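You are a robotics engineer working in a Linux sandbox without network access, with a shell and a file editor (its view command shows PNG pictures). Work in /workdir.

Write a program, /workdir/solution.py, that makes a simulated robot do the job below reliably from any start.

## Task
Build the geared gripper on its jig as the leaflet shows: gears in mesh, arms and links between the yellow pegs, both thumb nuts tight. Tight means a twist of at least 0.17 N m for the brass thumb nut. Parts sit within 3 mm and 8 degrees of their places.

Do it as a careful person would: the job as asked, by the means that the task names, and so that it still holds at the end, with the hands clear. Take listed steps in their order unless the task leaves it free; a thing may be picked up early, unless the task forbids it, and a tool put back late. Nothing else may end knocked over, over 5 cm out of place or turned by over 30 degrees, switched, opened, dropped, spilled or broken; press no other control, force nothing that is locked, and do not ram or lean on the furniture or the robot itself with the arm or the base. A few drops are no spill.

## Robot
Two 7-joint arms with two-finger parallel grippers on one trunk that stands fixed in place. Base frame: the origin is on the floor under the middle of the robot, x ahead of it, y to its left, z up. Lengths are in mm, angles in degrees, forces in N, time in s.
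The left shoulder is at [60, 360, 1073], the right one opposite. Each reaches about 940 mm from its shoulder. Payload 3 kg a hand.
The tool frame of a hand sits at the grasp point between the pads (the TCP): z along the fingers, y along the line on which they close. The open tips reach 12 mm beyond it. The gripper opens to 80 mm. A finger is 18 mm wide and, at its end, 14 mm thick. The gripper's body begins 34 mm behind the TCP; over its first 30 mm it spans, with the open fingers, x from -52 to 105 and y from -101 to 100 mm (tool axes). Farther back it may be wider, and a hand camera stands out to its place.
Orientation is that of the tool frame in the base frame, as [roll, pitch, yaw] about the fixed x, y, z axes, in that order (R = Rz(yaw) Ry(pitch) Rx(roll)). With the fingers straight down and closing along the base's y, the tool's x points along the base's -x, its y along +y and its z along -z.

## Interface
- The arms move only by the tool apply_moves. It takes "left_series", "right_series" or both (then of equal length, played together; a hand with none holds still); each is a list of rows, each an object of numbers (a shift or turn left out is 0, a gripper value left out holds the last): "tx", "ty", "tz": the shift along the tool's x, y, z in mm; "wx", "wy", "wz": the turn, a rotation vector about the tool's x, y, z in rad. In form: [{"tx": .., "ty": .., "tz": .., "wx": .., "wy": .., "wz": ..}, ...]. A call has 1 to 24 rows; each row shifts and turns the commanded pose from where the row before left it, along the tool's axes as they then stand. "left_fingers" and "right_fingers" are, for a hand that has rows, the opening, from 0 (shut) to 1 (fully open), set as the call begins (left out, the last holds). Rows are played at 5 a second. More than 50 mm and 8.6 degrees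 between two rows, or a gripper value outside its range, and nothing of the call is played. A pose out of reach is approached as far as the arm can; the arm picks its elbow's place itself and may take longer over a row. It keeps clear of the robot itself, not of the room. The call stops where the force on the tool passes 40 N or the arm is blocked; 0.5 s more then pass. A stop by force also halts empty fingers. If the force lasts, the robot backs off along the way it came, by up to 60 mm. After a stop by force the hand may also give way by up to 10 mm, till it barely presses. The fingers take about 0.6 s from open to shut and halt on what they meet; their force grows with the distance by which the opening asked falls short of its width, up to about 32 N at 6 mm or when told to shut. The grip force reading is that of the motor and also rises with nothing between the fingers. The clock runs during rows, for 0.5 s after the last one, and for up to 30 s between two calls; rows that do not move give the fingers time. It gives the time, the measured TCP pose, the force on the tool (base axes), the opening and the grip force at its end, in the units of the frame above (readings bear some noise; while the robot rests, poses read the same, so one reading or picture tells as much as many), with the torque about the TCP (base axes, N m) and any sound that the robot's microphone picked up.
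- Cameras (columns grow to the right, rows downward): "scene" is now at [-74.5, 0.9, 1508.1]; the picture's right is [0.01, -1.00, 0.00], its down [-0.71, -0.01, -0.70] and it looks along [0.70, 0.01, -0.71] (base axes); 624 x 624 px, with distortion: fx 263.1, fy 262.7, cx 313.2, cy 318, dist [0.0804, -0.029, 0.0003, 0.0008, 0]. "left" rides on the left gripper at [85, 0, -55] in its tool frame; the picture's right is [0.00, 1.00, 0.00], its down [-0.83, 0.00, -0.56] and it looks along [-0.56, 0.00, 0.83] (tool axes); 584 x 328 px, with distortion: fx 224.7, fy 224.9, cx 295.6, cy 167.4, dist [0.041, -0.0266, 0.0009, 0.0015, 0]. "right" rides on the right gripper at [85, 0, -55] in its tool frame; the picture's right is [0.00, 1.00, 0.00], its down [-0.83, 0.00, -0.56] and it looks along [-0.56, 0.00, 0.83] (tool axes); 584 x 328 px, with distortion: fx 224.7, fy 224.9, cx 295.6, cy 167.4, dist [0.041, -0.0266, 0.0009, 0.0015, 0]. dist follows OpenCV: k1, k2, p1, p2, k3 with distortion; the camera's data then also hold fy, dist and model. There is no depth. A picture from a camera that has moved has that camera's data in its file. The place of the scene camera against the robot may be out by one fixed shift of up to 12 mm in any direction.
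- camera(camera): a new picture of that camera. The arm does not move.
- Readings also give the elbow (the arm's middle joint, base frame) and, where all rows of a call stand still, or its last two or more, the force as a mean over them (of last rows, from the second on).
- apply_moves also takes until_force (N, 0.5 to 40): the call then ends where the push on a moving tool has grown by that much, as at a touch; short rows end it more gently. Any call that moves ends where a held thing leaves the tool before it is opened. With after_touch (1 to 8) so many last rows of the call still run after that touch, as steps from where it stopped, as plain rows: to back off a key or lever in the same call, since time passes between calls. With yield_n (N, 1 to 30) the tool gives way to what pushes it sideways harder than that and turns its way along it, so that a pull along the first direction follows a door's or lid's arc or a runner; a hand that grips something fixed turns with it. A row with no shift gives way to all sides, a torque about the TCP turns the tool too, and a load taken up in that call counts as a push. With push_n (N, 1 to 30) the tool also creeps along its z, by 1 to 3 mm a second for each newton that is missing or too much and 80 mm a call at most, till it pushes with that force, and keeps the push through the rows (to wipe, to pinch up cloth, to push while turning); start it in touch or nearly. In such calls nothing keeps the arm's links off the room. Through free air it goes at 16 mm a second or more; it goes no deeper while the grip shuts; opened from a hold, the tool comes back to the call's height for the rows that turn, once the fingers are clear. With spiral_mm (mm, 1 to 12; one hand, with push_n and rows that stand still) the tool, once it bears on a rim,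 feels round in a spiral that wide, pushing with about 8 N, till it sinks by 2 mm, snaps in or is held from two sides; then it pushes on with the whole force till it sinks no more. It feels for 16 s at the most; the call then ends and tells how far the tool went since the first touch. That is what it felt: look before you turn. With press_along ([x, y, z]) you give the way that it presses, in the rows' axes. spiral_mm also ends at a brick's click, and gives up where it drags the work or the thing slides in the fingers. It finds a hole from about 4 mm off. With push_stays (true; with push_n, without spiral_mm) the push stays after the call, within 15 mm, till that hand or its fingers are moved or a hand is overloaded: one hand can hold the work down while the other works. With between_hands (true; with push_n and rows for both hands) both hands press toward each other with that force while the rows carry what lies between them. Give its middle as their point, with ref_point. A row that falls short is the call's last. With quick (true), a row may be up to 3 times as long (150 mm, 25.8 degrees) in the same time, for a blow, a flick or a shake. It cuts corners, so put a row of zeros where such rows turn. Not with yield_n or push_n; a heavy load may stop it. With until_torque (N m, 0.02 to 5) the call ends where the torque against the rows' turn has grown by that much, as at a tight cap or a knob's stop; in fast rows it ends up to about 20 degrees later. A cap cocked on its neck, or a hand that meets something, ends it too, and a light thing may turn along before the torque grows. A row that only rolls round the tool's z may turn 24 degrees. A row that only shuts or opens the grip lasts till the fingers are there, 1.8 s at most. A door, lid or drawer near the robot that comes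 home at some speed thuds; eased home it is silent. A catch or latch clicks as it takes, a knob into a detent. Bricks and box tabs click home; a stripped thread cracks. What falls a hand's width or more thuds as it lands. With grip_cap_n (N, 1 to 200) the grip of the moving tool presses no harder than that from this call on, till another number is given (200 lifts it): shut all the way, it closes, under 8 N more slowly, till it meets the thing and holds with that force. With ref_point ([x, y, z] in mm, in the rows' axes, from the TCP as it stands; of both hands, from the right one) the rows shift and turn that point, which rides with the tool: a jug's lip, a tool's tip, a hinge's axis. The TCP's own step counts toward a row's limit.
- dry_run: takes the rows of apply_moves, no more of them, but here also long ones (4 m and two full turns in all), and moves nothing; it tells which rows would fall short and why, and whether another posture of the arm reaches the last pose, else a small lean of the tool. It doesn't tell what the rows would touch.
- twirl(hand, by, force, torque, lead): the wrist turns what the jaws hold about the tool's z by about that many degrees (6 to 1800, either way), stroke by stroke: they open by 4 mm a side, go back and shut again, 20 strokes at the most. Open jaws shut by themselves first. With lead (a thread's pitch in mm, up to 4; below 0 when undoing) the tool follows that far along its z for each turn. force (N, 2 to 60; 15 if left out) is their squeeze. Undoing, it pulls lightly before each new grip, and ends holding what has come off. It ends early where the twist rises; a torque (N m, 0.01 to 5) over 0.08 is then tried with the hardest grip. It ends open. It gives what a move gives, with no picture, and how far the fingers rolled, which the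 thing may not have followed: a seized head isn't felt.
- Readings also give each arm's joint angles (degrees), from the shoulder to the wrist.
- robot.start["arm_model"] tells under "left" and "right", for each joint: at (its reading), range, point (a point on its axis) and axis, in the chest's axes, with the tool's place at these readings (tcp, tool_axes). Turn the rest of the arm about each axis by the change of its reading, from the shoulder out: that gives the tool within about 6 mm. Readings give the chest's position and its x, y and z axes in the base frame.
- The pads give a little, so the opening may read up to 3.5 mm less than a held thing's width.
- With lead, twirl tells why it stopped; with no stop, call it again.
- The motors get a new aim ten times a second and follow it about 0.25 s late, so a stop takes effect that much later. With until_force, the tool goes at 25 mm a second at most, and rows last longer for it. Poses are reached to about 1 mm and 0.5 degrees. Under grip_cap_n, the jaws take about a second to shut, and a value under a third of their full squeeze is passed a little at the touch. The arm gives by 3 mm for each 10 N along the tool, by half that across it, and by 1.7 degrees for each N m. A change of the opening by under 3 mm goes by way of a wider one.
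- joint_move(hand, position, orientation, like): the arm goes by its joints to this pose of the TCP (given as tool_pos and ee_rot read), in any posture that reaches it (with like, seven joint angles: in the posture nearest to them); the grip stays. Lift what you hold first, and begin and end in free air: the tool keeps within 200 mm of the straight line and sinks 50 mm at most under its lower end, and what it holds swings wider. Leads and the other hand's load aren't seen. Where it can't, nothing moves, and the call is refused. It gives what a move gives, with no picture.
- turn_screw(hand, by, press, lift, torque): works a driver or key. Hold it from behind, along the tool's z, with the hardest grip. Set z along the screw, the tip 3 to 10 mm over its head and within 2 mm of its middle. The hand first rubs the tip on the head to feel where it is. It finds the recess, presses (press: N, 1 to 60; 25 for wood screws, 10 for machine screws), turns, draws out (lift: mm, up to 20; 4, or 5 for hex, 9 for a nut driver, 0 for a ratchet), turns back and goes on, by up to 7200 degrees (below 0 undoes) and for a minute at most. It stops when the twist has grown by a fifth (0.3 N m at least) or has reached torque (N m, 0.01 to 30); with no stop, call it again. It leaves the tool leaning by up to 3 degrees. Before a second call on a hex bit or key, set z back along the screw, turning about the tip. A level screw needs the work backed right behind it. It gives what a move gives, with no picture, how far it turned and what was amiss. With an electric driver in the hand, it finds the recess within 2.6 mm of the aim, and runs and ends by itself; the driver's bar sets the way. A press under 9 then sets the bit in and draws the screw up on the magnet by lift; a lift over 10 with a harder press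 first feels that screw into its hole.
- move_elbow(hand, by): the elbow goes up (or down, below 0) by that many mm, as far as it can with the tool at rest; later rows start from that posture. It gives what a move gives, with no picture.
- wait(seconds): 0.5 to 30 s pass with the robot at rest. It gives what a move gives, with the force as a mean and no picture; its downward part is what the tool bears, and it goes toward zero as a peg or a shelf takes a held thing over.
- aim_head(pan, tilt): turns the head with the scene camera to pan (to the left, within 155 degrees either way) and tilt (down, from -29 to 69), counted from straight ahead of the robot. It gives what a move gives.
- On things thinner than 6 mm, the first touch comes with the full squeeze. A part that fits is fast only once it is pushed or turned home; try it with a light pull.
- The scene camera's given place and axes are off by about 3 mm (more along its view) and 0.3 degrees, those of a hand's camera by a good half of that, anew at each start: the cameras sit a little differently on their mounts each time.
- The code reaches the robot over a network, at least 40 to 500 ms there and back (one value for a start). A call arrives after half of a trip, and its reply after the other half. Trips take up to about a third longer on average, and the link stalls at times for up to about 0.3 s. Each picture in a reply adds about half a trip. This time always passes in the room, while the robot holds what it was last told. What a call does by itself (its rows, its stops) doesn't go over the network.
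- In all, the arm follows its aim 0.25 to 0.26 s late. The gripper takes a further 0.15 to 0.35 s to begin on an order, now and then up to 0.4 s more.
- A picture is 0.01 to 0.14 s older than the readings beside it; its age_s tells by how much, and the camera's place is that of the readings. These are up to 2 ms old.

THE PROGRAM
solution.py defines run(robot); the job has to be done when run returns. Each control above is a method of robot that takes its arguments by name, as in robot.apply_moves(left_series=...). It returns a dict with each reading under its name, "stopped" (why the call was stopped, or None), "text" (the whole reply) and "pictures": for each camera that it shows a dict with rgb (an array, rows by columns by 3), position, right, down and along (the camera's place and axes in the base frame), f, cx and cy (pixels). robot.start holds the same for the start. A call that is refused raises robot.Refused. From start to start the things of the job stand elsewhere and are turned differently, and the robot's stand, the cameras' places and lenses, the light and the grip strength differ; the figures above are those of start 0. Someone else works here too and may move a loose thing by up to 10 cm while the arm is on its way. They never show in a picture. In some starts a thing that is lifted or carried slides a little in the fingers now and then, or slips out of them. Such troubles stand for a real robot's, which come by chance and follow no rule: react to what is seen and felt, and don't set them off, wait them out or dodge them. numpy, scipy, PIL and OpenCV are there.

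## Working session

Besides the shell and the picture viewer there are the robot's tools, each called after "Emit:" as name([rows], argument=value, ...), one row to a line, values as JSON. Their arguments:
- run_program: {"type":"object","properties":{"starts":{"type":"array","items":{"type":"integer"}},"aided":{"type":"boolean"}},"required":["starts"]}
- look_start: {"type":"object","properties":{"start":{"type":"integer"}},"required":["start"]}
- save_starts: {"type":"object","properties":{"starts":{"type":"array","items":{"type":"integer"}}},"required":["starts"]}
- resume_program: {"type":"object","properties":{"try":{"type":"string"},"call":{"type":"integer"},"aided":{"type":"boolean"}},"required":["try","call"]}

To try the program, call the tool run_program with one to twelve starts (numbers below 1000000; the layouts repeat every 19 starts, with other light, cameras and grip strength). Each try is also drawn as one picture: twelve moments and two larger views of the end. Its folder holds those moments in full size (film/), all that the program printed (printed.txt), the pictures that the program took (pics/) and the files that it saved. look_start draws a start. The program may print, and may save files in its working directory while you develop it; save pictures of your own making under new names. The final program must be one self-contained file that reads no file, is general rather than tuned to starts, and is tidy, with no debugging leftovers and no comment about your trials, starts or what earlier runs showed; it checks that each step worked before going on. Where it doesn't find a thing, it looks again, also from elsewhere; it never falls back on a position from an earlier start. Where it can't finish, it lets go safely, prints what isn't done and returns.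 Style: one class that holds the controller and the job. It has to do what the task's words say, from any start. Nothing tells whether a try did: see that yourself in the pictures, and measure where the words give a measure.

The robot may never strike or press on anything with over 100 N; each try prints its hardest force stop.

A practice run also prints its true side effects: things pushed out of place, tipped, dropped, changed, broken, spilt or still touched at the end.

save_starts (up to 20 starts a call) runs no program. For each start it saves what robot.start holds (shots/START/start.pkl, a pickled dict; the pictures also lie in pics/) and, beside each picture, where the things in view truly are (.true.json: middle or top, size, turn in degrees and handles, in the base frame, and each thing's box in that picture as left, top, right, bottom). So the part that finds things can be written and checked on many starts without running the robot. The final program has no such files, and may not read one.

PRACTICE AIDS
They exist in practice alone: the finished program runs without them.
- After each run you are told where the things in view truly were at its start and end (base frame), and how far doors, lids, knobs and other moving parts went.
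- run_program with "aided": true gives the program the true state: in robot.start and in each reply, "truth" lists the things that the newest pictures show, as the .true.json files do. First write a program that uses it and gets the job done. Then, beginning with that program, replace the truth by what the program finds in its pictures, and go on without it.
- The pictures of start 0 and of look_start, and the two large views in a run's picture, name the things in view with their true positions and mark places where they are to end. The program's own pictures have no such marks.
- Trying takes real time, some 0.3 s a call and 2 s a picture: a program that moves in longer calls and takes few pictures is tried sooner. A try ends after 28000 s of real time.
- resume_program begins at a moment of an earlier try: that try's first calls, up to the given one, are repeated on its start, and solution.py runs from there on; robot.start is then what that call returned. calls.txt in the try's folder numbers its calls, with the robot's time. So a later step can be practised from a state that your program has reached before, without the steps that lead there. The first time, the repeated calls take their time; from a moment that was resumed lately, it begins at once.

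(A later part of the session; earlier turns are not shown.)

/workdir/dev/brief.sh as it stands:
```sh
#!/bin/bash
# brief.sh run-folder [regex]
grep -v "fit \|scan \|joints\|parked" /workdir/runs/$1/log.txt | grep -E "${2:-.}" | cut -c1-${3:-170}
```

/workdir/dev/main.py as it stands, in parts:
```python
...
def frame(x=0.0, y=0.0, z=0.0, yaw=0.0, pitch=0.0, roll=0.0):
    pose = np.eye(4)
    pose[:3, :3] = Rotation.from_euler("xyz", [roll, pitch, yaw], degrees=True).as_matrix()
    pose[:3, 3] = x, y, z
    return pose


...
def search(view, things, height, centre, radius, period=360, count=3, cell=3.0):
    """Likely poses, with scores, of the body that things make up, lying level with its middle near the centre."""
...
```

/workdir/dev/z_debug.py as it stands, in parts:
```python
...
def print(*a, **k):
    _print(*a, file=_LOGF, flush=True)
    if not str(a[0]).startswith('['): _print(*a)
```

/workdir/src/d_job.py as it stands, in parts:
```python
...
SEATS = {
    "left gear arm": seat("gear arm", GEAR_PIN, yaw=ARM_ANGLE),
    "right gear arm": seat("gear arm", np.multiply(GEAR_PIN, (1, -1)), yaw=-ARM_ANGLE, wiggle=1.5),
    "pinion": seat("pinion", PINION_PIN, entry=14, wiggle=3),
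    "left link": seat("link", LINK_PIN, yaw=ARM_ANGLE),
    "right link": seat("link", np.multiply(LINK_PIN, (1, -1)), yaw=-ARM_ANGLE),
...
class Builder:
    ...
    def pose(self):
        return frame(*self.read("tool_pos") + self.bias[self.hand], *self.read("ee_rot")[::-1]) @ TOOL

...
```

```bash
cd /workdir; awk '/plan pinion/{f=1} f{print; n++} n>45{exit}' runs/025_start18/log.txt | cut -c1-220
```

```text
[ 211.7 #129] plan pinion pinion left grasp [0.0, 0.0, 25.0, 22.5, 0.0, 0.0] at [529.41, -18.04, 764.7, -34.76, 0.0, 0.0] cost 1.0 open 23.1 direct
[ 214.9 #131]    joints left [527.5, -19.66, 821.5, -34.9] [25.1, 31.7, 13.9, 115.3, -13.0, 34.2, 12.9] elbow [264.0, 244.0, 1299.0]
[ 214.9 #132] scan left link(558,-115,-21) cover(724,126,0) nut(683,216,9) right jaw(604,-269,131) left jaw(719,-204,144) link(560,-184,38) nut(772,232,6) pinion*(528,-18,32)
[ 214.9 #132] plan pinion pinion left grasp [0.0, 0.0, 25.0, 22.5, 0.0, 0.0] at [528.45, -17.52, 764.7, -35.08, 0.0, 0.0] cost 0.0 open 23.1 direct
[ 226.5 #139]    fit measure_hold pinion q 0.80 [0.29, 0.36, 0.0, 0.0, 0.0, 0.0]
[ 226.5 #139]    fit measure_hold pinion q 0.80 [0.0, 0.0, -0.03, -0.0, 0.0, -0.0]
[ 226.5 #139] held pinion 10.6 [1.49, 0.23, -24.68, -22.5, 0.06, -0.0] ref [1.49, 0.23, -24.71, -22.5, 0.06, -0.0]
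[ 230.9 #141]    joints left [596.2, -30.46, 814.1, 23.5] [34.7, 39.8, 1.5, 100.2, -1.8, 39.9, 60.8] elbow [274.0, 205.0, 1262.0]
[ 230.9 #142]    fit locate_jig jig q 0.82 [-0.36, 0.0, 0.0, -0.05, 0.0, 0.0]
[ 230.9 #142]    fit check_hold pinion q 0.68 [0.0, 0.0, -0.1, -0.0, 0.0, -0.0]
[ 230.9 #142] hold same [1.49, 0.23, -24.68, -22.5, 0.06, -0.0] [([598.0, -30.0, 803.0], 91.0, 1)]
[ 233.8 #143]    joints left [596.2, -30.66, 811.9, -21.3] [26.8, 40.6, 10.1, 100.1, -10.1, 39.9, 20.9] elbow [292.0, 226.0, 1260.0]
[ 233.8 #144]    fit locate_jig jig q 0.91 [0.26, 0.15, 0.0, -0.27, 0.0, 0.0]
[ 233.8 #144]    fit check_hold pinion q 0.44 [0.0, 0.0, -0.19, 0.0, 0.0, -0.0]
[ 233.8 #144] hold same [1.49, 0.23, -24.68, -22.5, 0.06, -0.0] [([598.0, -31.0, 800.0], 46.0, 1)]
[ 236.6 #145]    joints left [595.8, -31.36, 811.6, 22.7] [34.7, 40.2, 1.6, 100.1, -1.6, 39.8, 59.8] elbow [277.0, 206.0, 1262.0]
[ 236.6 #146]    fit locate_jig jig q 0.84 [-0.31, -0.0, 0.0, 0.37, 0.0, 0.0]
[ 236.6 #146]    fit check_hold pinion q 0.60 [0.0, 0.0, -0.15, 0.0, 0.0, 0.0]
[ 236.6 #146] hold same [1.49, 0.23, -24.68, -22.5, 0.06, -0.0] [([597.0, -31.0, 800.0], 91.0, 1)]
[ 239.5 #147]    joints left [594.9, -29.06, 811.7, -20.9] [27.1, 40.4, 9.7, 100.3, -9.9, 40.2, 21.2] elbow [291.0, 227.0, 1261.0]
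[ 239.5 #148]    fit locate_jig jig q 0.90 [0.21, -0.03, 0.0, -0.32, 0.0, 0.0]
[ 239.5 #148]    fit check_hold pinion q 0.44 [0.0, 0.0, -0.15, 0.0, 0.0, -0.0]
[ 239.5 #148] hold same [1.49, 0.23, -24.68, -22.5, 0.06, -0.0] [([597.0, -29.0, 801.0], 47.0, 1)]
[ 242.4 #149]    joints left [597.0, -31.96, 812.6, 22.9] [34.9, 40.2, 1.2, 99.9, -1.5, 39.8, 60.0] elbow [277.0, 205.0, 1261.0]
[ 242.4 #150]    fit locate_jig jig q 0.83 [-0.15, -0.01, 0.0, 0.14, 0.0, 0.0]
[ 242.4 #150]    fit check_hold pinion q 0.72 [0.0, 0.0, -0.2, -0.0, 0.0, 0.0]
[ 242.4 #150] hold same [1.49, 0.23, -24.68, -22.5, 0.06, -0.0] [([599.0, -31.0, 801.0], 90.0, 1)]
the place of the pinion does not hold still
[ 242.4 #150] RECOVER
[ 243.8 #151] put down
[ 247.1 #153]    joints left [527.7, -2.36, 818.6, -22.8] [27.6, 30.3, 10.0, 117.7, -9.9, 32.7, 21.7] elbow [258.0, 241.0, 1304.0]
[ 247.1 #154] scan left link(559,-115,-21) cover(725,127,0) nut(683,216,9) right jaw(603,-270,130) left jaw(719,-204,144) link(560,-183,38) nut(772,232,6)
[ 249.3 #155]    joints left [528.0, -3.26, 819.7, -22.8] [27.6, 30.3, 10.0, 117.5, -9.9, 32.9, 21.7] elbow [258.0, 241.0, 1304.0]
[ 254.4 #157] release [528.8, -4.36, 765.6, -22.5, -0.1, -0.1] F [ 0.   0.2 -1. ] w 10.6
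[ 259.1 #161] scan left link(559,-115,-21) cover(725,126,1) nut(683,216,7) right jaw(603,-269,130) left jaw(719,-204,144) link(559,-183,38) nut(772,232,6) pinion(530,-3,-44)
[ 259.1 #161] plan pinion pinion left grasp [0.0, 0.0, 25.0, 22.5, 0.0, 0.0] at [530.14, -3.45, 764.7, -21.31, 0.0, 0.0] cost 0.0 open 23.1 direct
[ 261.3 #162]    joints left [527.9, -5.06, 819.7, -21.5] [27.9, 30.4, 9.8, 117.3, -9.6, 33.0, 23.0] elbow [257.0, 241.0, 1308.0]
[ 261.3 #163] scan left link(559,-115,-21) cover(724,127,1) nut(683,216,7) right jaw(603,-269,130) left jaw(719,-204,144) link(559,-183,38) nut(772,232,6) pinion*(530,-3,46)
[ 261.3 #163] plan pinion pinion left grasp [0.0, 0.0, 25.0, 22.5, 0.0, 0.0] at [530.05, -3.5, 764.7, -21.9, 0.0, 0.0] cost 0.0 open 23.1 direct
[ 271.8 #170]    fit measure_hold pinion q 0.76 [0.13, 0.56, 0.0, -0.0, 0.0, 0.0]
[ 271.8 #170]    fit measure_hold pinion q 0.76 [0.0, -0.0, 0.01, -0.0, 0.0, 0.0]
[ 271.8 #170] held pinion 10.6 [0.58, 0.41, -24.48, -22.5, -0.06, -0.12] ref [0.58, 0.41, -24.47, -22.5, -0.06, -0.12]
[ 275.1 #172]    joints left [598.4, -31.26, 811.2, -21.5] [27.8, 41.0, 9.0, 99.3, -9.4, 40.4, 20.2] elbow [293.0, 222.0, 1258.0]
[ 275.1 #173]    fit locate_jig jig q 0.91 [0.3, 0.04, 0.0, -0.12, 0.0, 0.0]
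[ 275.1 #173]    fit check_hold pinion q 0.40 [-0.0, 0.0, -0.36, 0.0, 0.0, -0.0]
[ 275.1 #173] hold same [0.58, 0.41, -24.48, -22.5, -0.06, -0.12] [([599.0, -31.0, 800.0], 46.0, 1)]
```

```bash
cd /workdir/dev; cat > t2.py <<'EOF'
from load import *
import re
for r in sorted(glob.glob('/workdir/runs/02[1-9]*')+glob.glob('/workdir/runs/017*')):
    out=[];name=None
    for l in open(r+'/log.txt'):
        if m:=re.search(r"\] jig (\[.*?\])",l): J=eval(m[1])
        if m:=re.search(r"\] plan .*? (left|right) grasp",l): hand=m[1]
        if m:=re.search(r"\] hold \w+ (\[.*?\])",l): off=frame(*eval(m[1]))
        if m:=re.search(r"\] over (.*?) err.*lift ([\d.]+)",l): name,lift,n=m[1],float(m[2]),0
        if name and 'TOUCH' in l: n+=1
        if 'RECOVER' in l: name=None
        if name and (m:=re.search(r"\] release (\[.*?\])",l)):
            if 'nut' not in name:
                z=(frame(*eval(m[1]))@off)[2,3]-J[2]-SEATS[name].pose[2,3]
                out.append(f"{hand[0]}{name.split()[-1][0].upper()}{z-lift:+.1f}"+(f"({n})" if n else '')+(f"^{lift:.0f}" if lift>.5 else ''))
            name=None
    print(r[-11:],J[2],' '.join(out))
EOF
python t2.py
```

```text
017_start12 757.62 rA-0.2^2 lA-0.9^3 rP+0.1 rL+0.8^3 rL+0.3(1)^3 lJ+0.3(1) lJ+0.3 lC+0.4
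017_start13 757.57 rA+0.5^3 lA-0.2(5)^2 rP+0.4(1) rL+0.3(2)^2 rL+0.1^3 rJ+0.1 rJ+0.2(1) rC+0.8(4)
/017_start4 757.55 lA+0.3^3 lA-0.2^2 rP+0.1 lL+0.1^3 lL+0.1^3 lJ+0.1 lJ+0.7 lC+0.4
/017_start5 757.26 rA-0.1^3 lA-0.2^3 rP+0.3 rL+0.4(1)^3 rL+0.3 rJ+0.4 rJ+0.4 lC+0.4
/017_start7 757.8 rA+0.2(1)^3 lA+0.0^3 lP+0.3 lL+1.0(3)^1 rL-0.7^3 rJ+0.2 rJ-0.1 lC+0.1
/017_start9 757.54 rA-0.3^3 lA+0.6(6)^2 rP+0.3(1) rL+0.4(2)^2 rL+0.2(1)^1 rJ+2.4 rJ-0.1(1) lC+0.3(1)Traceback (most recent call last):
  File "/workdir/dev/t2.py", line 17, in <module>
    print(r[-11:],J[2],' '.join(out))
                  ~^^^
IndexError: list index out of range
```

```bash
cd /workdir/dev; sed -i 's/if m:=re.search(r"\\] jig (\\\[.\*?\\\])",l): J=eval(m\[1\])/if m:=re.search(r"\\] jig (\\[6.*?\\]|\\[7.*?\\])",l): J=eval(m[1])/' t2.py; python t2.py 2>&1 | tail -24
```

```text
017_start12 757.62 rA-0.2^2 lA-0.9^3 rP+0.1 rL+0.8^3 rL+0.3(1)^3 lJ+0.3(1) lJ+0.3 lC+0.4
017_start13 757.57 rA+0.5^3 lA-0.2(5)^2 rP+0.4(1) rL+0.3(2)^2 rL+0.1^3 rJ+0.1 rJ+0.2(1) rC+0.8(4)
/017_start4 757.55 lA+0.3^3 lA-0.2^2 rP+0.1 lL+0.1^3 lL+0.1^3 lJ+0.1 lJ+0.7 lC+0.4
/017_start5 757.26 rA-0.1^3 lA-0.2^3 rP+0.3 rL+0.4(1)^3 rL+0.3 rJ+0.4 rJ+0.4 lC+0.4
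/017_start7 757.8 rA+0.2(1)^3 lA+0.0^3 lP+0.3 lL+1.0(3)^1 rL-0.7^3 rJ+0.2 rJ-0.1 lC+0.1
/017_start9 757.54 rA-0.3^3 lA+0.6(6)^2 rP+0.3(1) rL+0.4(2)^2 rL+0.2(1)^1 rJ+2.4 rJ-0.1(1) lC+0.3(1)
/021_start0 758.0 rA-0.5^3 lA-0.9^1 rP+0.2 rL-0.1^2 rL+0.1(1)^3 rJ+0.2 rJ+0.1
021_start10 757.42 rA-0.5^4 lA-0.2(3)^1 rP+0.3 rL+2.3(16)^2 rL-0.5^3 lJ+0.3 rJ+0.8
021_start15 757.65 rA+1.3(2)^2 lA+0.1(1)^3 lP+0.0
021_start17 757.22 rA-0.3^2 rA-0.4(3)^2 rP-0.3(1) rL+0.0^3 rL-0.4(2)^2 lJ+0.2 rJ-0.2 rC+0.1(1)
Traceback (most recent call last):
  File "/workdir/dev/t2.py", line 17, in <module>
    print(r[-11:],J[2],' '.join(out))
                  ~^^^
IndexError: list index out of range
```

```bash
cd /workdir/dev; sed -i 's/print(r\[-11:\],J\[2\],/print(r[-11:],J[2:3],/; s/z=(frame/z=-99 if len(J)<3 else (frame/' t2.py; sed -i 's/\\] jig (\\\[6.\*?\\\]|\\\[7.\*?\\\])/\\] jig (\\[[67]\\d\\d.*?\\])/' t2.py; python t2.py 2>&1 | tail -24; grep -A24 "over right link" ../runs/021_start10/log.txt | grep -v "fit\|joints" | cut -c1-150 | head -24
```

```text
021_start15 [757.65] rA+1.3(2)^2 lA+0.1(1)^3 lP+0.0
021_start17 [757.22] rA-0.3^2 rA-0.4(3)^2 rP-0.3(1) rL+0.0^3 rL-0.4(2)^2 lJ+0.2 rJ-0.2 rC+0.1(1)
/021_start3 [757.79] rA-0.3^3 rA+0.1^3 rP+0.2
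/021_start6 [757.35] rA+0.0(1)^2 lA+0.5(1)^3 lP+2.1(2)
/022_start0 [758.1] 
022_start10 [757.42] lA-0.5^2 rA-0.4^4 rP+0.5
/022_start3 [757.79] rA-0.2^3 rA-1.0(3)^2 rP+0.1 rL-0.7(2)^3 rL-0.7^3
/022_start6 [757.35] lA+0.5^4 lA+1.8(2)^3 lP+0.8(2) rL-0.2^3 rL+0.4^4 rJ+0.3(1)
/023_start1 [757.48] rA+0.0^2 lA+1.2(2)^3 lP+0.3(1) lL+0.1(1)^2 rL-0.6^2 rJ+0.1 lJ-0.0
023_start11 [757.59] lA-0.6^4 lA+0.4^3 lP+0.5 lL+0.3^4 rL+0.1^4 rJ+0.7(1)
023_start14 [757.46] rA-0.3^3 rA-0.2^3 lP+0.1(2) rL+0.4(1)^3 rL-0.3^3 rJ+0.6 rJ+0.4(1)
023_start16 [757.87] rA-0.3^3 rA+0.8(1)^3 rP+0.5(2) rL-0.6^3 rL+0.1^3 rJ+0.2 rJ+0.2(1) lC+0.1
/023_start5 [757.16] lA-0.1^2 lA+0.1^3 rP+0.0(1) rL+0.2^3 rL+0.2 rJ+0.1 rJ+0.2 rC+0.4(1)
/023_start8 [757.43] rA-0.1^2 lA+0.5(1)^3 lP+0.3(1) lL+0.4^3 lL+0.3(2)^2 rJ+0.4
/024_start1 [757.38] rA-0.2^2 lA-0.0(4)^3 lP-0.1(1) lL+0.6(2)^4 rL+0.2^2 rJ+0.0(1) rJ-0.0
024_start11 [757.59] lA-0.8^4 lA-0.4^3 lP+0.2 lL+0.9(3)^3 rL+0.2(1)^4 rJ+0.5(1) lJ+0.4
024_start14 [757.56] rA+0.1^3 rA+0.1^2 lP+0.1 rL-0.4^3 rL+0.5(1)^4 rJ+0.7(1)
024_start18 [757.6] rA+0.8(1)^3 lA+0.6(2)^2 lP+0.2 lL-0.6(1)^3 lL+0.5(3)^3 lJ+0.5 lJ+0.1
024_start21 [757.08] rA+0.2(1)^2 lA-0.6^1 rP+0.6(1) rL+1.4(7)^2 rL+0.4(1)^3 rJ+0.1
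024_start23 [757.2] lA-0.4^4 lA+0.1^3 rP+0.3 lL-0.4(1)^2 lL+0.9(11)^2 lJ+2.2(1) lJ+0.1
/025_start1 [757.58] rA+0.6^2 lA+0.9(2)^3 lP+1.1(2) lL+0.5(2)^3 rL-0.5^3 lJ+0.1 lJ+0.2 lC+0.4
025_start11 [757.59] lA+0.8(2)^2 lA+0.4(1)^3 lP+0.2(1) lL+0.8^2 rL-0.2^3 lJ+0.6 lJ+0.7 lC+0.1
025_start18 [757.5] rA+0.0(2)^3 lA-0.4(5)^1 lP+0.9(2) lL-0.4(2)^4 lL+0.0(4)^2 rJ+0.4 lC-25.4(22)
025_start21 [757.08] rA+1.8(12)^3 lA+0.6^2 rP+1.7(2) rL+1.0(4)^2 rL+0.9(1)^1 lJ+0.4(1)
[ 336.3 #219] over right link err [-0.29 -0.2 ] lift 3.0 open 21.4
[ 344.5 #221] release [750.06, -94.81, 774.24, -36.6, -0.2, 0.0] F [ 0.  -0.3 -0.6] w 12.0
[ 348.2 #225] verified right link [0.29, -0.05, 0.0, 0.4, 0.0, 0.0]
[ 348.2 #225] plan left jaw left jaw left grasp [16.88, -5.5, 14.5, -18.05, 0.0, 0.0] at [587.59, -74.92, 754.12, -97.2, 0.0, 0.0] cost 1.5 open 27.2 
[ 353.9 #228]    reply None ['right hand out of reach, approached as far as the arm can: row 1'] [420.1, -470.3, 998.4] F [0.3, -0.1, -0.1] T [-0.03, 
[ 354.8 #228]    parked right [-18.6, -24.5, 1.6, 155.5, 1.0, 48.8, -17.6] [420.1, -470.3, 998.4]
[ 360.0 #231] scan left cover(767,64,9) nut(714,230,9) nut(752,159,10) right jaw(736,-282,-40) left jaw*(585,-96,-79)
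[ 360.0 #231] plan left jaw left jaw left grasp [16.88, -5.5, 14.5, -18.05, 0.0, 0.0] at [588.69, -73.98, 754.12, -97.52, 0.0, 0.0] cost 0.0 open 27.2
[ 369.6 #238] held left jaw 13.4 [-17.45, 0.04, -13.93, 18.43, -0.08, 0.38] ref [-17.43, 0.04, -14.0, 18.43, -0.3, 0.3]
[ 374.0 #241] hold same [-17.45, 0.04, -13.93, 18.43, -0.08, 0.38] [([754.0, -27.0, 805.0], -91.0, 0)]
[ 379.1 #246] over left jaw err [ 0.32 -0.01] lift 0.0 open 27.2
[ 386.1 #248] release [734.65, -17.63, 779.62, -19.2, 0.2, -0.1] F [-0.3  0.4  0.1] w 13.3
```

```bash
cd /workdir; dev/brief.sh 021_start10 '.' 150 | grep -A22 "over left link"; dev/brief.sh 024_start23 '.' 150 | grep -A14 "over right link";  dev/brief.sh 024_start21 '.' 150 | grep -A10 "over left link"
```

```text
[ 249.3 #164] over left link err [ 0.63 -0.37] lift 2.0 open 21.4
[ 249.3 #165]    reply TOUCH [] [750.3, -23.7, 788.7] F [1.1, 1.3, 0.4] T [-0.03, 0.01, 0.02]
[ 253.2 #167]    reply TOUCH [] [750.2, -23.8, 788.7] F [1.0, 1.2, 1.1] T [0.0, -0.01, -0.03]
[ 256.5 #169]    reply TOUCH [] [750.5, -23.2, 786.1] F [1.2, 0.6, -1.3] T [0.0, 0.0, -0.01]
[ 260.0 #171]    reply TOUCH [] [750.4, -23.7, 788.0] F [0.7, 0.9, -0.1] T [0.03, 0.01, 0.03]
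[ 262.6 #173]    reply TOUCH [] [750.3, -23.4, 779.1] F [0.6, 0.3, 0.2] T [-0.03, -0.01, -0.01]
[ 269.2 #175]    reply TOUCH [] [750.5, -23.6, 779.3] F [1.5, 1.3, 0.1] T [0.02, -0.04, 0.03]
[ 272.6 #177]    reply TOUCH [] [750.3, -23.2, 780.9] F [0.1, 0.0, -0.8] T [-0.02, -0.02, -0.01]
[ 275.3 #179]    reply TOUCH [] [750.4, -23.2, 782.5] F [4.9, 3.6, -2.2] T [0.09, -0.11, 0.0]
[ 278.1 #181]    reply TOUCH [] [750.8, -24.2, 782.8] F [2.0, 2.0, -0.7] T [-0.01, -0.04, -0.05]
[ 281.3 #183]    reply TOUCH [] [750.3, -23.2, 785.6] F [4.4, 1.5, -0.9] T [0.07, -0.07, 0.05]
[ 283.5 #185]    reply TOUCH [] [750.2, -23.8, 787.8] F [5.1, 2.8, -1.7] T [0.07, -0.11, -0.01]
[ 286.1 #187]    reply TOUCH [] [750.2, -24.1, 788.6] F [1.9, 0.4, 1.1] T [0.02, -0.01, -0.01]
[ 288.9 #189]    reply TOUCH [] [750.5, -23.4, 787.1] F [1.0, -0.1, -0.3] T [-0.03, -0.04, 0.0]
[ 292.5 #191]    reply TOUCH [] [748.0, -25.3, 789.5] F [-0.3, 0.4, 0.5] T [0.01, -0.02, 0.01]
[ 300.4 #194]    reply TOUCH [] [750.7, -23.8, 775.9] F [1.0, 0.8, -0.4] T [0.0, -0.02, -0.03]
[ 304.2 #196]    reply TOUCH [] [750.5, -23.7, 777.3] F [3.6, 1.8, 0.7] T [0.03, -0.02, -0.02]
[ 309.7 #198] release [749.76, -23.01, 776.14, 39.1, 4.3, 0.0] F [2.8 2.  1.5] w 12.4
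[ 315.3 #202] verified left link [0.35, -0.45, 0.0, -1.29, 0.0, 0.0]
[ 315.3 #202] plan right link link right grasp [44.0, 0.0, 14.5, 0.0, 0.0, 0.0] at [717.73, -178.39, 754.12, -0.21, 0.0, 0.0] cost 2.0 open 25.4 direc
[ 317.7 #204] plan right link link right grasp [44.0, 0.0, 14.5, 0.0, 0.0, 0.0] at [717.66, -179.76, 754.12, 0.33, 0.0, 0.0] cost 1.0 open 25.4 direct
[ 327.8 #211] held link 12.0 [-43.48, 0.23, -14.16, -0.11, 0.11, 0.12] ref [-43.46, 0.23, -14.28, -0.11, -0.08, 0.12]
[ 331.2 #214] hold same [-43.48, 0.23, -14.16, -0.11, 0.11, 0.12] [([733.0, -83.0, 802.0], -37.0, 1), ([734.0, -38.0, 768.0], 37.0, 0)]
[ 379.4 #223] over right link err [0.   0.18] lift 1.8 open 21.4
[ 379.4 #224]    reply TOUCH [] [799.3, 54.9, 786.8] F [0.1, -0.6, -0.1] T [0.02, -0.04, 0.0]
[ 385.1 #226]    reply TOUCH [] [799.2, 54.8, 787.6] F [0.4, -1.0, 0.0] T [0.0, -0.05, 0.01]
[ 388.6 #228]    reply TOUCH [] [799.7, 55.3, 785.9] F [0.6, -0.5, -0.2] T [0.02, 0.0, -0.01]
[ 392.6 #230]    reply TOUCH [] [799.2, 55.0, 787.3] F [4.2, -4.0, -1.6] T [-0.07, -0.06, -0.01]
[ 395.8 #232]    reply TOUCH [] [799.0, 54.6, 785.0] F [0.7, -0.1, -0.2] T [0.04, 0.03, -0.02]
[ 400.3 #234]    reply TOUCH [] [799.2, 55.0, 780.1] F [4.9, -3.4, -1.6] T [-0.07, -0.13, -0.06]
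[ 406.4 #236]    reply TOUCH [] [799.1, 55.0, 782.2] F [5.5, -3.3, 0.0] T [-0.07, -0.07, -0.03]
[ 409.4 #238]    reply TOUCH [] [799.5, 55.4, 778.3] F [4.9, -3.3, -2.1] T [-0.06, -0.08, -0.02]
[ 414.9 #240]    reply TOUCH [] [798.4, 55.2, 780.3] F [5.0, -3.2, -1.0] T [-0.08, -0.09, -0.05]
[ 417.3 #242]    reply TOUCH [] [798.9, 55.3, 779.1] F [0.9, -0.1, -0.3] T [0.0, -0.06, -0.02]
[ 421.0 #244]    reply TOUCH [] [798.8, 55.3, 780.7] F [1.4, -1.5, -1.1] T [-0.02, -0.01, 0.03]
[ 427.9 #246] release [797.6, 55.16, 775.9, -38.3, -6.3, 0.0] F [-0.4 -0.5 -0.1] w 11.9
[ 432.1 #250] verified right link [0.1, -0.24, 0.0, -1.31, 0.0, 0.0]
[ 432.1 #250] plan left jaw left jaw right grasp [72.0, -27.7, 22.0, 0.0, 0.0, 0.0] at [771.67, -34.23, 761.4, 168.5, 0.0, 0.0] cost 1.5 open 25.0 VIA
[ 286.6 #159] over left link err [-0.16 -0.58] lift 2.3 open 21.4
[ 286.6 #160]    reply TOUCH [] [700.3, 76.6, 792.5] F [0.1, 0.1, -0.3] T [0.0, 0.04, 0.01]
[ 289.7 #162]    reply TOUCH [] [700.9, 76.3, 791.6] F [-1.0, -0.5, -1.3] T [0.05, -0.01, 0.02]
[ 294.1 #164]    reply TOUCH [] [700.9, 77.7, 793.3] F [-0.7, 0.1, 0.8] T [-0.03, 0.04, 0.03]
[ 297.1 #166]    reply TOUCH [] [700.0, 77.2, 793.5] F [0.1, 0.7, -0.2] T [0.02, 0.0, -0.01]
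[ 300.5 #168]    reply TOUCH [] [701.8, 76.3, 793.1] F [-1.6, -1.2, -0.5] T [-0.06, -0.01, -0.01]
[ 304.3 #170]    reply TOUCH [] [699.1, 78.5, 793.1] F [0.2, -0.5, 2.2] T [-0.07, 0.0, 0.03]
[ 313.9 #173]    reply TOUCH [] [700.7, 76.2, 779.0] F [-0.1, -1.0, -0.9] T [-0.02, -0.01, 0.05]
[ 321.9 #175] release [700.03, 75.57, 775.75, 37.7, 0.1, 0.0] F [0.5 0.4 1.6] w 11.7
[ 326.7 #179] verified left link [0.16, -0.25, 0.0, -0.26, 0.0, 0.0]
[ 326.7 #179] plan right link link right grasp [44.0, 0.0, 14.5, 0.0, 0.0, 0.0] at [649.28, -126.73, 753.78, -178.6, 0.0, 0.0] cost 2.0 open 25.4 dire
```

```bash
cd /workdir; for s in 1 11 18; do echo "== $s"; dev/brief.sh 025_start$s 'HUNTED|grip |DROP|slipped|no hand|shut to|met some|drag|row 1 st|stay in|lie flat|go down' 210 | sed 's/\.0,/,/g; s/\.0\]/]/g'; done
```

```text
== 1
[ 413.0 #218] DROP left jaw
[ 431.5 #230] HUNTED left jaw [665.41, 103.29, 766.27, -15.29, 20.21, -90.62] [705.  97. 766.] [([707, 105, 766], -15, 90)]
[ 458.5 #235] grip left left jaw grasp [16.69, -13.57, 4, -3.05, 0, 90] at [686.45, 103.28, 773.07, -15.25, 17.16, -10.61] open 14.5
[ 501.5 #257] HUNTED left jaw [568.87, -88.95, 750.63, 17.05, 0.29, -153.76] [601. -65. 753.] [([601, -62, 746], 107, 154)]
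[ 537.2 #259] grip left left jaw grasp [19.08, -6.22, -3.73, 161.95, 15, 180] at [584.34, -77.48, 757.34, -140.3, -6, -5.1] open 32.2
row 1 steps farther than a row can; nothing moved
[ 584.4 #286] HUNTED left jaw [597.35, -92.29, 747.67, 99.52, -37.79, 89.97] [595. -54. 760.] [([603, -53, 760], 99, 90)]
[ 615.5 #291] grip right left jaw grasp [72, -19.21, 18, -90, -45, 0] at [603.03, -19.31, 778.02, 40.99, 33.95, 27.62] open 32.8
the fingers met something beside the left jaw
[ 639.6 #306] HUNTED left jaw [598.26, -90.97, 747.14, 100.74, -37.78, 90.1] [595. -53. 760.] [([602, -51, 760], 101, 90)]
[ 669.2 #308] grip right left jaw grasp [72.04, -19.07, 16.3, -90, -45, 0] at [600, -17.03, 778.04, 42.31, 34.04, 17.67] open 37.3
[ 711.4 #330] HUNTED left jaw [664.25, -61.59, 740.03, -142.24, 0.26, 0.9] [626. -74. 744.] [([626, -73, 751], 128, 0)]
[ 740.7 #343] DROP left jaw
[ 761.2 #354] HUNTED left jaw None None [([662, 49, 775], -178, 84)]
[ 848.7 #390] HUNTED left jaw [696, 70.77, 775.93, -160.6, 23.14, -82.93] [659.  55. 774.] [([662, 49, 775], -178, 84)]
[ 879.9 #392] grip left left jaw grasp [14.64, -13.18, 4, -18.05, 0, 90] at [679.06, 62.31, 782.66, -162.79, 5.21, 6.52] open 14.0
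[ 923.5 #415] HUNTED left jaw [565.7, -88.09, 748.62, 20.29, 20.57, -90.24] [602. -70. 748.] [([601, -64, 748], 20, 90)]
[ 957.3 #417] grip left left jaw grasp [0.37, -8.54, 4, -18.05, 0, 90] at [567.44, -83.14, 756.46, 20.36, 2.52, -0.22] open 20.0
[ 996.3 #439] HUNTED left jaw [564.5, -79.91, 748.79, 14.74, 20.72, -90.6] [602. -66. 748.] [([601, -59, 748], 15, 90)]
[1030.4 #441] grip left left jaw grasp [0.37, -8.54, 4, -18.05, 0, 90] at [566.7, -75.1, 756.6, 14.92, 2.68, -0.56] open 20.0
[1068.8 #463] HUNTED left jaw [569.01, -92.47, 748.83, 26.37, 20.7, -88.1] [603. -72. 748.] [([602, -65, 748], 26, 90)]
[1102.2 #465] grip left left jaw grasp [0.37, -8.54, 4, -18.05, 0, 90] at [570.42, -87.62, 756.81, 25.78, 2.66, 1.78] open 20.0
[1140.9 #487] HUNTED left jaw [562.02, -85.04, 748.31, 17.26, 20.65, -90.25] [599. -69. 747.] [([598, -62, 748], 17, 90)]
[1170.7 #489] grip left left jaw grasp [0.37, -8.54, 4, -18.05, 0, 90] at [564.03, -80.19, 756.15, 17.34, 2.6, -0.23] open 20.0
[1210.6 #511] HUNTED left jaw [567.91, -88.28, 748.73, 25.16, 20.62, -90] [602. -68. 748.] [([601, -61, 748], 25, 90)]
[1240.3 #513] grip left left jaw grasp [0.37, -8.54, 4, -18.05, 0, 90] at [569.24, -83.23, 756.59, 25.16, 2.57, -0] open 20.0
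[1278.0 #535] HUNTED left jaw [569.38, -93.16, 748.93, 26.49, 20.71, -88.43] [604. -72. 748.] [([602, -65, 748], 26, 90)]
[1311.7 #537] grip left left jaw grasp [0.37, -8.54, 4, -18.05, 0, 90] at [570.74, -88.27, 756.88, 26.01, 2.66, 1.47] open 20.0
[1351.8 #559] HUNTED left jaw [568.78, -88.05, 748.57, 22.64, 20.39, -89.71] [604. -69. 748.] [([603, -62, 748], 22, 90)]
[1379.7 #561] grip left left jaw grasp [0.37, -8.54, 4, -18.05, 0, 90] at [570.33, -83.12, 756.46, 22.55, 2.34, 0.27] open 20.0
a part that fell does not come to lie flat
[1422.7 #586] HUNTED left jaw [565.91, -89.21, 748.76, 21.92, 21.36, -91.29] [601. -70. 747.] [([600, -63, 748], 23, 90)]
[1456.6 #588] grip left left jaw grasp [0.37, -8.54, 4, -18.05, 0, 90] at [567.52, -84.04, 756.49, 22.32, 3.32, -1.21] open 20.0
[1496.4 #610] HUNTED left jaw [562.15, -79.42, 748.82, 11.39, 21.12, -91.47] [600. -67. 748.] [([601, -60, 748], 12, 90)]
[1532.1 #612] grip left left jaw grasp [70.11, -32.37, 20, 0, 90, 112] at [633.4, -43.82, 753.25, -78.08, -1.37, 0.87] open 33.0
[1573.3 #634] HUNTED left jaw [524.76, -44.88, 740.13, -29.32, -0.5, 2.12] [551. -75. 744.] [([552, -75, 751], -120, 0)]
[1689.4 #692] DROP right jaw
[1706.8 #703] HUNTED right jaw [632, 14.91, 789.64, 29.5, 11.35, -0.71] [658.  45. 786.] [([660, 47, 793], -60, 11)]
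[1721.7 #705] grip right right jaw grasp [2.85, 0.93, 13.5, 18.05, 0, 0] at [636.2, 18.54, 802.3, 47.9, 11, 2.89] open 27.2
[1766.8 #732] DROP right jaw
[1784.8 #743] HUNTED right jaw [634.28, -45.35, 758.46, 96.95, -26.29, -56.78] [619.  -9. 767.] [([626, -6, 767], -146, 118)]
[1804.8 #745] grip right right jaw grasp [72.15, 18.96, 21.89, -90, 45, 0] at [597.75, 17.09, 786.95, 1.67, -10.54, 26.78] open 33.8
[1848.5 #768] HUNTED right jaw [633.55, -35.25, 746.75, 84.77, -30.59, 0.2] [623.  -4. 769.] [([626, 1, 764], -153, 150)]
[1863.9 #770] grip right right jaw grasp [72, 27.7, 21, 0, 0, 0] at [610.71, 18.3, 801.55, 84.77, -30.59, 0.2] open 25.0
the fingers shut to 0.0 mm on the right jaw
[1892.2 #787] HUNTED right jaw [632.94, -39.7, 753.21, 123.22, -19.63, 150.76] [625.  -3. 769.] [([626, 1, 764], -153, 150)]
[1918.9 #792] grip left right jaw grasp [53.73, 18.75, -2.93, -158.8, 30, 180] at [621.21, 7.57, 782.6, -87.94, 0.25, 7.91] open 27.1
row 1 steps farther than a row can; nothing moved
[1967.1 #818] HUNTED right jaw [561.98, -56.45, 740.2, -56.14, 0.27, -0.3] [594. -80. 744.] [([596, -80, 751], -146, 0)]
[2038.4 #855] DROP cover
[2055.2 #866] HUNTED cover [627.23, 43.61, 780.55, 2.93, -8.74, 22.76] [626.  42. 784.] [([627, 42, 784], -83, 24)]
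[2064.9 #868] grip left cover grasp [-17.79, 0.54, 14.78, 0, 0, 0] at [607.84, 37.39, 791.52, 2.93, -8.74, 22.76] open 71.2
[2111.9 #895] DROP cover
[2129.1 #906] HUNTED cover [606.62, -26.77, 752.42, -2.68, 0.07, 24.57] [606. -28. 756.] [([607, -28, 756], -93, 25)]
[2139.2 #908] drag cover [-12.94, -48.3, 0, 0, 0, 0]
[2171.2 #924] HUNTED cover [596.96, -67.23, 740.24, -1.88, -0, -0.07] [596. -67. 744.] [([597, -67, 744], -92, 0)]
[2197.8 #937] DROP cover
[2214.4 #948] HUNTED cover [604.74, -27.03, 752.69, -2.72, 0.08, 24.31] [604. -29. 756.] [([605, -29, 756], -93, 24)]
[2225.5 #950] drag cover [-12.94, -48.3, 0, 0, 0, 0]
[2257.3 #966] HUNTED cover [594.85, -67.74, 740.21, -2.11, -0.03, -0.14] [594. -68. 744.] [([595, -67, 744], -92, 0)]
== 11
[ 389.8 #227] DROP left jaw
[ 406.6 #239] HUNTED left jaw [717.94, 35.69, 785.02, -1.81, 33.68, -89.5] [757.  38. 775.] [([757, 46, 776], -2, 90)]
[ 434.9 #244] grip left left jaw grasp [0.37, -8.54, 4, -18.05, 0, 90] at [723.12, 39.46, 791.95, -1.97, 15.63, 0.43] open 20.0
[ 473.4 #266] HUNTED left jaw [562.84, -66.26, 747.92, -63.77, 20.2, -90.53] [ 584. -100.  747.] [([591, -97, 748], -64, 90)]
[ 515.6 #271] grip right left jaw grasp [70.51, -42.62, 20.01, 90, -45, 0] at [615.63, -127.94, 763.85, 45.61, 42.04, 17.71] open 32.3
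[ 569.7 #297] HUNTED left jaw [694.8, -110.14, 740.02, -151.15, 0.25, 0.78] [ 655. -117.  744.] [([655, -116, 751], 119, 0)]
[ 597.0 #310] DROP left jaw
[ 617.0 #321] HUNTED left jaw [733, 10.18, 775.79, 171.65, 4.08, 23.9] [698.  29. 771.] [([698, 33, 778], 80, 24)]
[ 650.9 #323] grip right left jaw grasp [72, -27.7, 21, -90, 0, 0] at [666.3, 54.16, 778.62, 79.84, 23.83, -4.47] open 33.8
[ 787.1 #398] DROP right jaw
[ 805.5 #409] HUNTED right jaw [765.95, -124.18, 747.69, 118.82, 4.16, 80.3] [749. -90. 759.] [([755, -86, 760], 8, 80)]
[ 820.6 #410] grip right right jaw grasp [71.79, 35.4, 21.79, -90, -75, 0] at [743.66, -51.52, 780.94, 28.44, 5.28, -4.18] open 33.8
[ 859.2 #431] HUNTED right jaw [669.38, -145.54, 747.12, 173.5, -23.39, -90.34] [ 629. -145.  750.] [([628, -152, 750], -6, 90)]
[ 888.8 #433] grip right right jaw grasp [75.56, 19.21, 22.47, -68, 60, -0] at [590.31, -159.03, 759.37, 82.56, -30.3, 1.61] open 33.0
[ 950.9 #464] DROP right jaw
[ 967.8 #475] HUNTED right jaw [704.39, -45.13, 769.52, -119.3, 22.71, 2.85] [698. -83. 759.] [([697, -85, 766], 150, 23)]
[ 987.5 #480] grip right right jaw grasp [72, 27.7, 21, 180, 0, 0] at [690.89, -123.6, 762.34, 60.7, -22.71, -2.85] open 25.0
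[1039.0 #508] HUNTED right jaw None None [([582, -1, 751], 150, 0)]
[1066.4 #522] HUNTED right jaw None None [([582, -1, 751], 150, 0)]
[1104.0 #536] HUNTED right jaw None None [([582, -1, 751], 150, 0)]
[1130.8 #550] HUNTED right jaw None None [([582, -1, 751], 150, 0)]
[1158.7 #564] HUNTED right jaw None None [([582, -1, 751], 150, 0)]
[1185.4 #578] HUNTED right jaw None None [([582, -1, 751], 150, 0)]
[1212.5 #592] HUNTED right jaw None None [([582, -1, 751], 150, 0)]
[1239.3 #606] HUNTED right jaw None None [([582, -1, 751], 150, 0)]
the right jaw does not stay in sight
[1269.3 #623] HUNTED right jaw None None [([582, -1, 751], 150, 0)]
[1295.6 #637] HUNTED right jaw None None [([582, -1, 751], 150, 0)]
[1376.8 #677] DROP cover
[1392.6 #688] HUNTED cover [688.55, 0.47, 781.67, -2.44, 2.51, -12.27] [688.   1. 786.] [([688, 2, 786], -92, 12)]
[1400.8 #690] grip left cover grasp [-36, 0, 13.5, 0, 0, 0] at [653.31, 4.84, 796.43, -2.44, 2.51, -12.27] open 71.2
[1441.5 #716] DROP cover
[1457.1 #727] HUNTED cover [682.07, -10.74, 766.23, -0.33, -0.26, -0.01] [681. -11. 770.] [([682, -10, 770], -90, 0)]
[1466.7 #729] grip left cover grasp [-36, 0, 13.5, 0, 0, 0] at [646.01, -10.53, 779.57, -0.33, -0.26, -0.01] open 71.2
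[1507.5 #755] DROP cover
[1523.8 #766] HUNTED cover [681.08, -11.31, 766.13, 0.34, -0.33, 0.49] [680. -11. 770.] [([680, -11, 770], -90, 1)]
[1532.0 #768] grip left cover grasp [-36, 0, 13.5, 0, 0, 0] at [645, -11.64, 779.42, 0.34, -0.33, 0.49] open 71.2
== 18
[ 430.8 #265] DROP left jaw
[ 448.2 #276] HUNTED left jaw [712.76, -16.3, 765.94, 170.2, 0.81, -0.8] [678.   3. 770.] [([678, 3, 777], 80, 0)]
[ 459.1 #278] grip right left jaw grasp [72, -27.7, 21, -90, 0, 0] at [646.19, 23.02, 786.3, 80.21, -0.8, -0.81] open 33.8
[ 513.7 #309] DROP left jaw
[ 529.6 #320] HUNTED left jaw None None [([608, -29, 772], -57, 96)]
[ 614.0 #356] HUNTED left jaw [611.61, 16.36, 770.16, -62.56, 1.71, 62.67] [620. -21. 759.] [([608, -29, 772], -57, 96)]
no hand has room to take the left jaw from where it fell
[ 659.1 #367] HUNTED left jaw [607.52, 18.23, 774.43, -79.14, -17.63, 100.24] [614. -21. 773.] [([608, -29, 772], -57, 96)]
no hand has room to take the left jaw from where it fell
[ 696.2 #378] HUNTED left jaw None None [([608, -29, 772], -57, 96)]
[ 764.4 #415] HUNTED left jaw None None [([608, -29, 772], -57, 96)]
[ 845.6 #454] HUNTED left jaw [608.5, 18.69, 770.87, -79.25, -23.25, 96.42] [614. -21. 773.] [([608, -29, 772], -57, 96)]
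no hand has room to take the left jaw from where it fell
[ 891.0 #465] HUNTED left jaw [613.98, -66.12, 771.55, 58.85, 12.07, 95.47] [634. -38. 750.] [([608, -29, 772], -57, 96)]
[ 913.5 #467] grip right left jaw grasp [5.09, 7.82, 3.89, -18.05, 0, -90] at [621.31, -62.92, 777.74, 60.81, 30.03, 6.18] open 16.0
the fingers met something beside the left jaw
[ 999.9 #512] DROP right jaw
[1016.3 #523] HUNTED right jaw [682.76, -71.7, 765.94, 62.8, -0.32, -2.16] [688. -32. 770.] [([688, -32, 777], -27, 0)]
[1024.5 #524] grip right right jaw grasp [72, 27.7, 21, 0, 0, 0] at [690.29, 5.25, 786.28, 62.8, -0.32, -2.16] open 25.0
[1066.1 #551] DROP right jaw
[1081.5 #562] HUNTED right jaw [669.5, -65.95, 779.33, 59.8, 8.35, -5.28] [677. -27. 777.] [([677, -25, 784], -29, 9)]
[1091.0 #564] grip right right jaw grasp [2.85, 0.93, 13.5, 18.05, 0, 0] at [670.03, -60.75, 792.13, 78.04, 9.57, -2.42] open 27.2
[1179.5 #619] DROP cover
[1194.3 #630] HUNTED cover [632.45, -12.3, 785.85, 3.8, 17.89, 12.8] [633. -13. 790.] [([634, -13, 790], -90, 22)]
[1203.1 #632] grip left cover grasp [-36, 0, 13.5, 0, 0, 0] at [602.5, -17.29, 809.44, 3.8, 17.89, 12.8] open 71.2
[1242.2 #659] DROP cover
[1257.8 #670] HUNTED cover [610.31, -110.58, 740.09, 0.85, -0.22, -0.14] [ 609. -111.  744.] [([610, -111, 744], -89, 0)]
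[1271.7 #674] drag cover [-12.5, -21.65, 0, 0, 0, 0]
[1303.8 #696] DROP cover
[1319.1 #707] HUNTED cover [633.14, -31.8, 782.36, 9.6, 1.7, 14.21] [633. -33. 786.] [([633, -33, 786], -81, 14)]
[1326.7 #709] grip left cover grasp [-36, 0, 13.5, 0, 0, 0] at [598.6, -41, 796.51, 9.6, 1.7, 14.21] open 71.2
the cover met something over its place
the cover met something over its place
the cover does not go down
```

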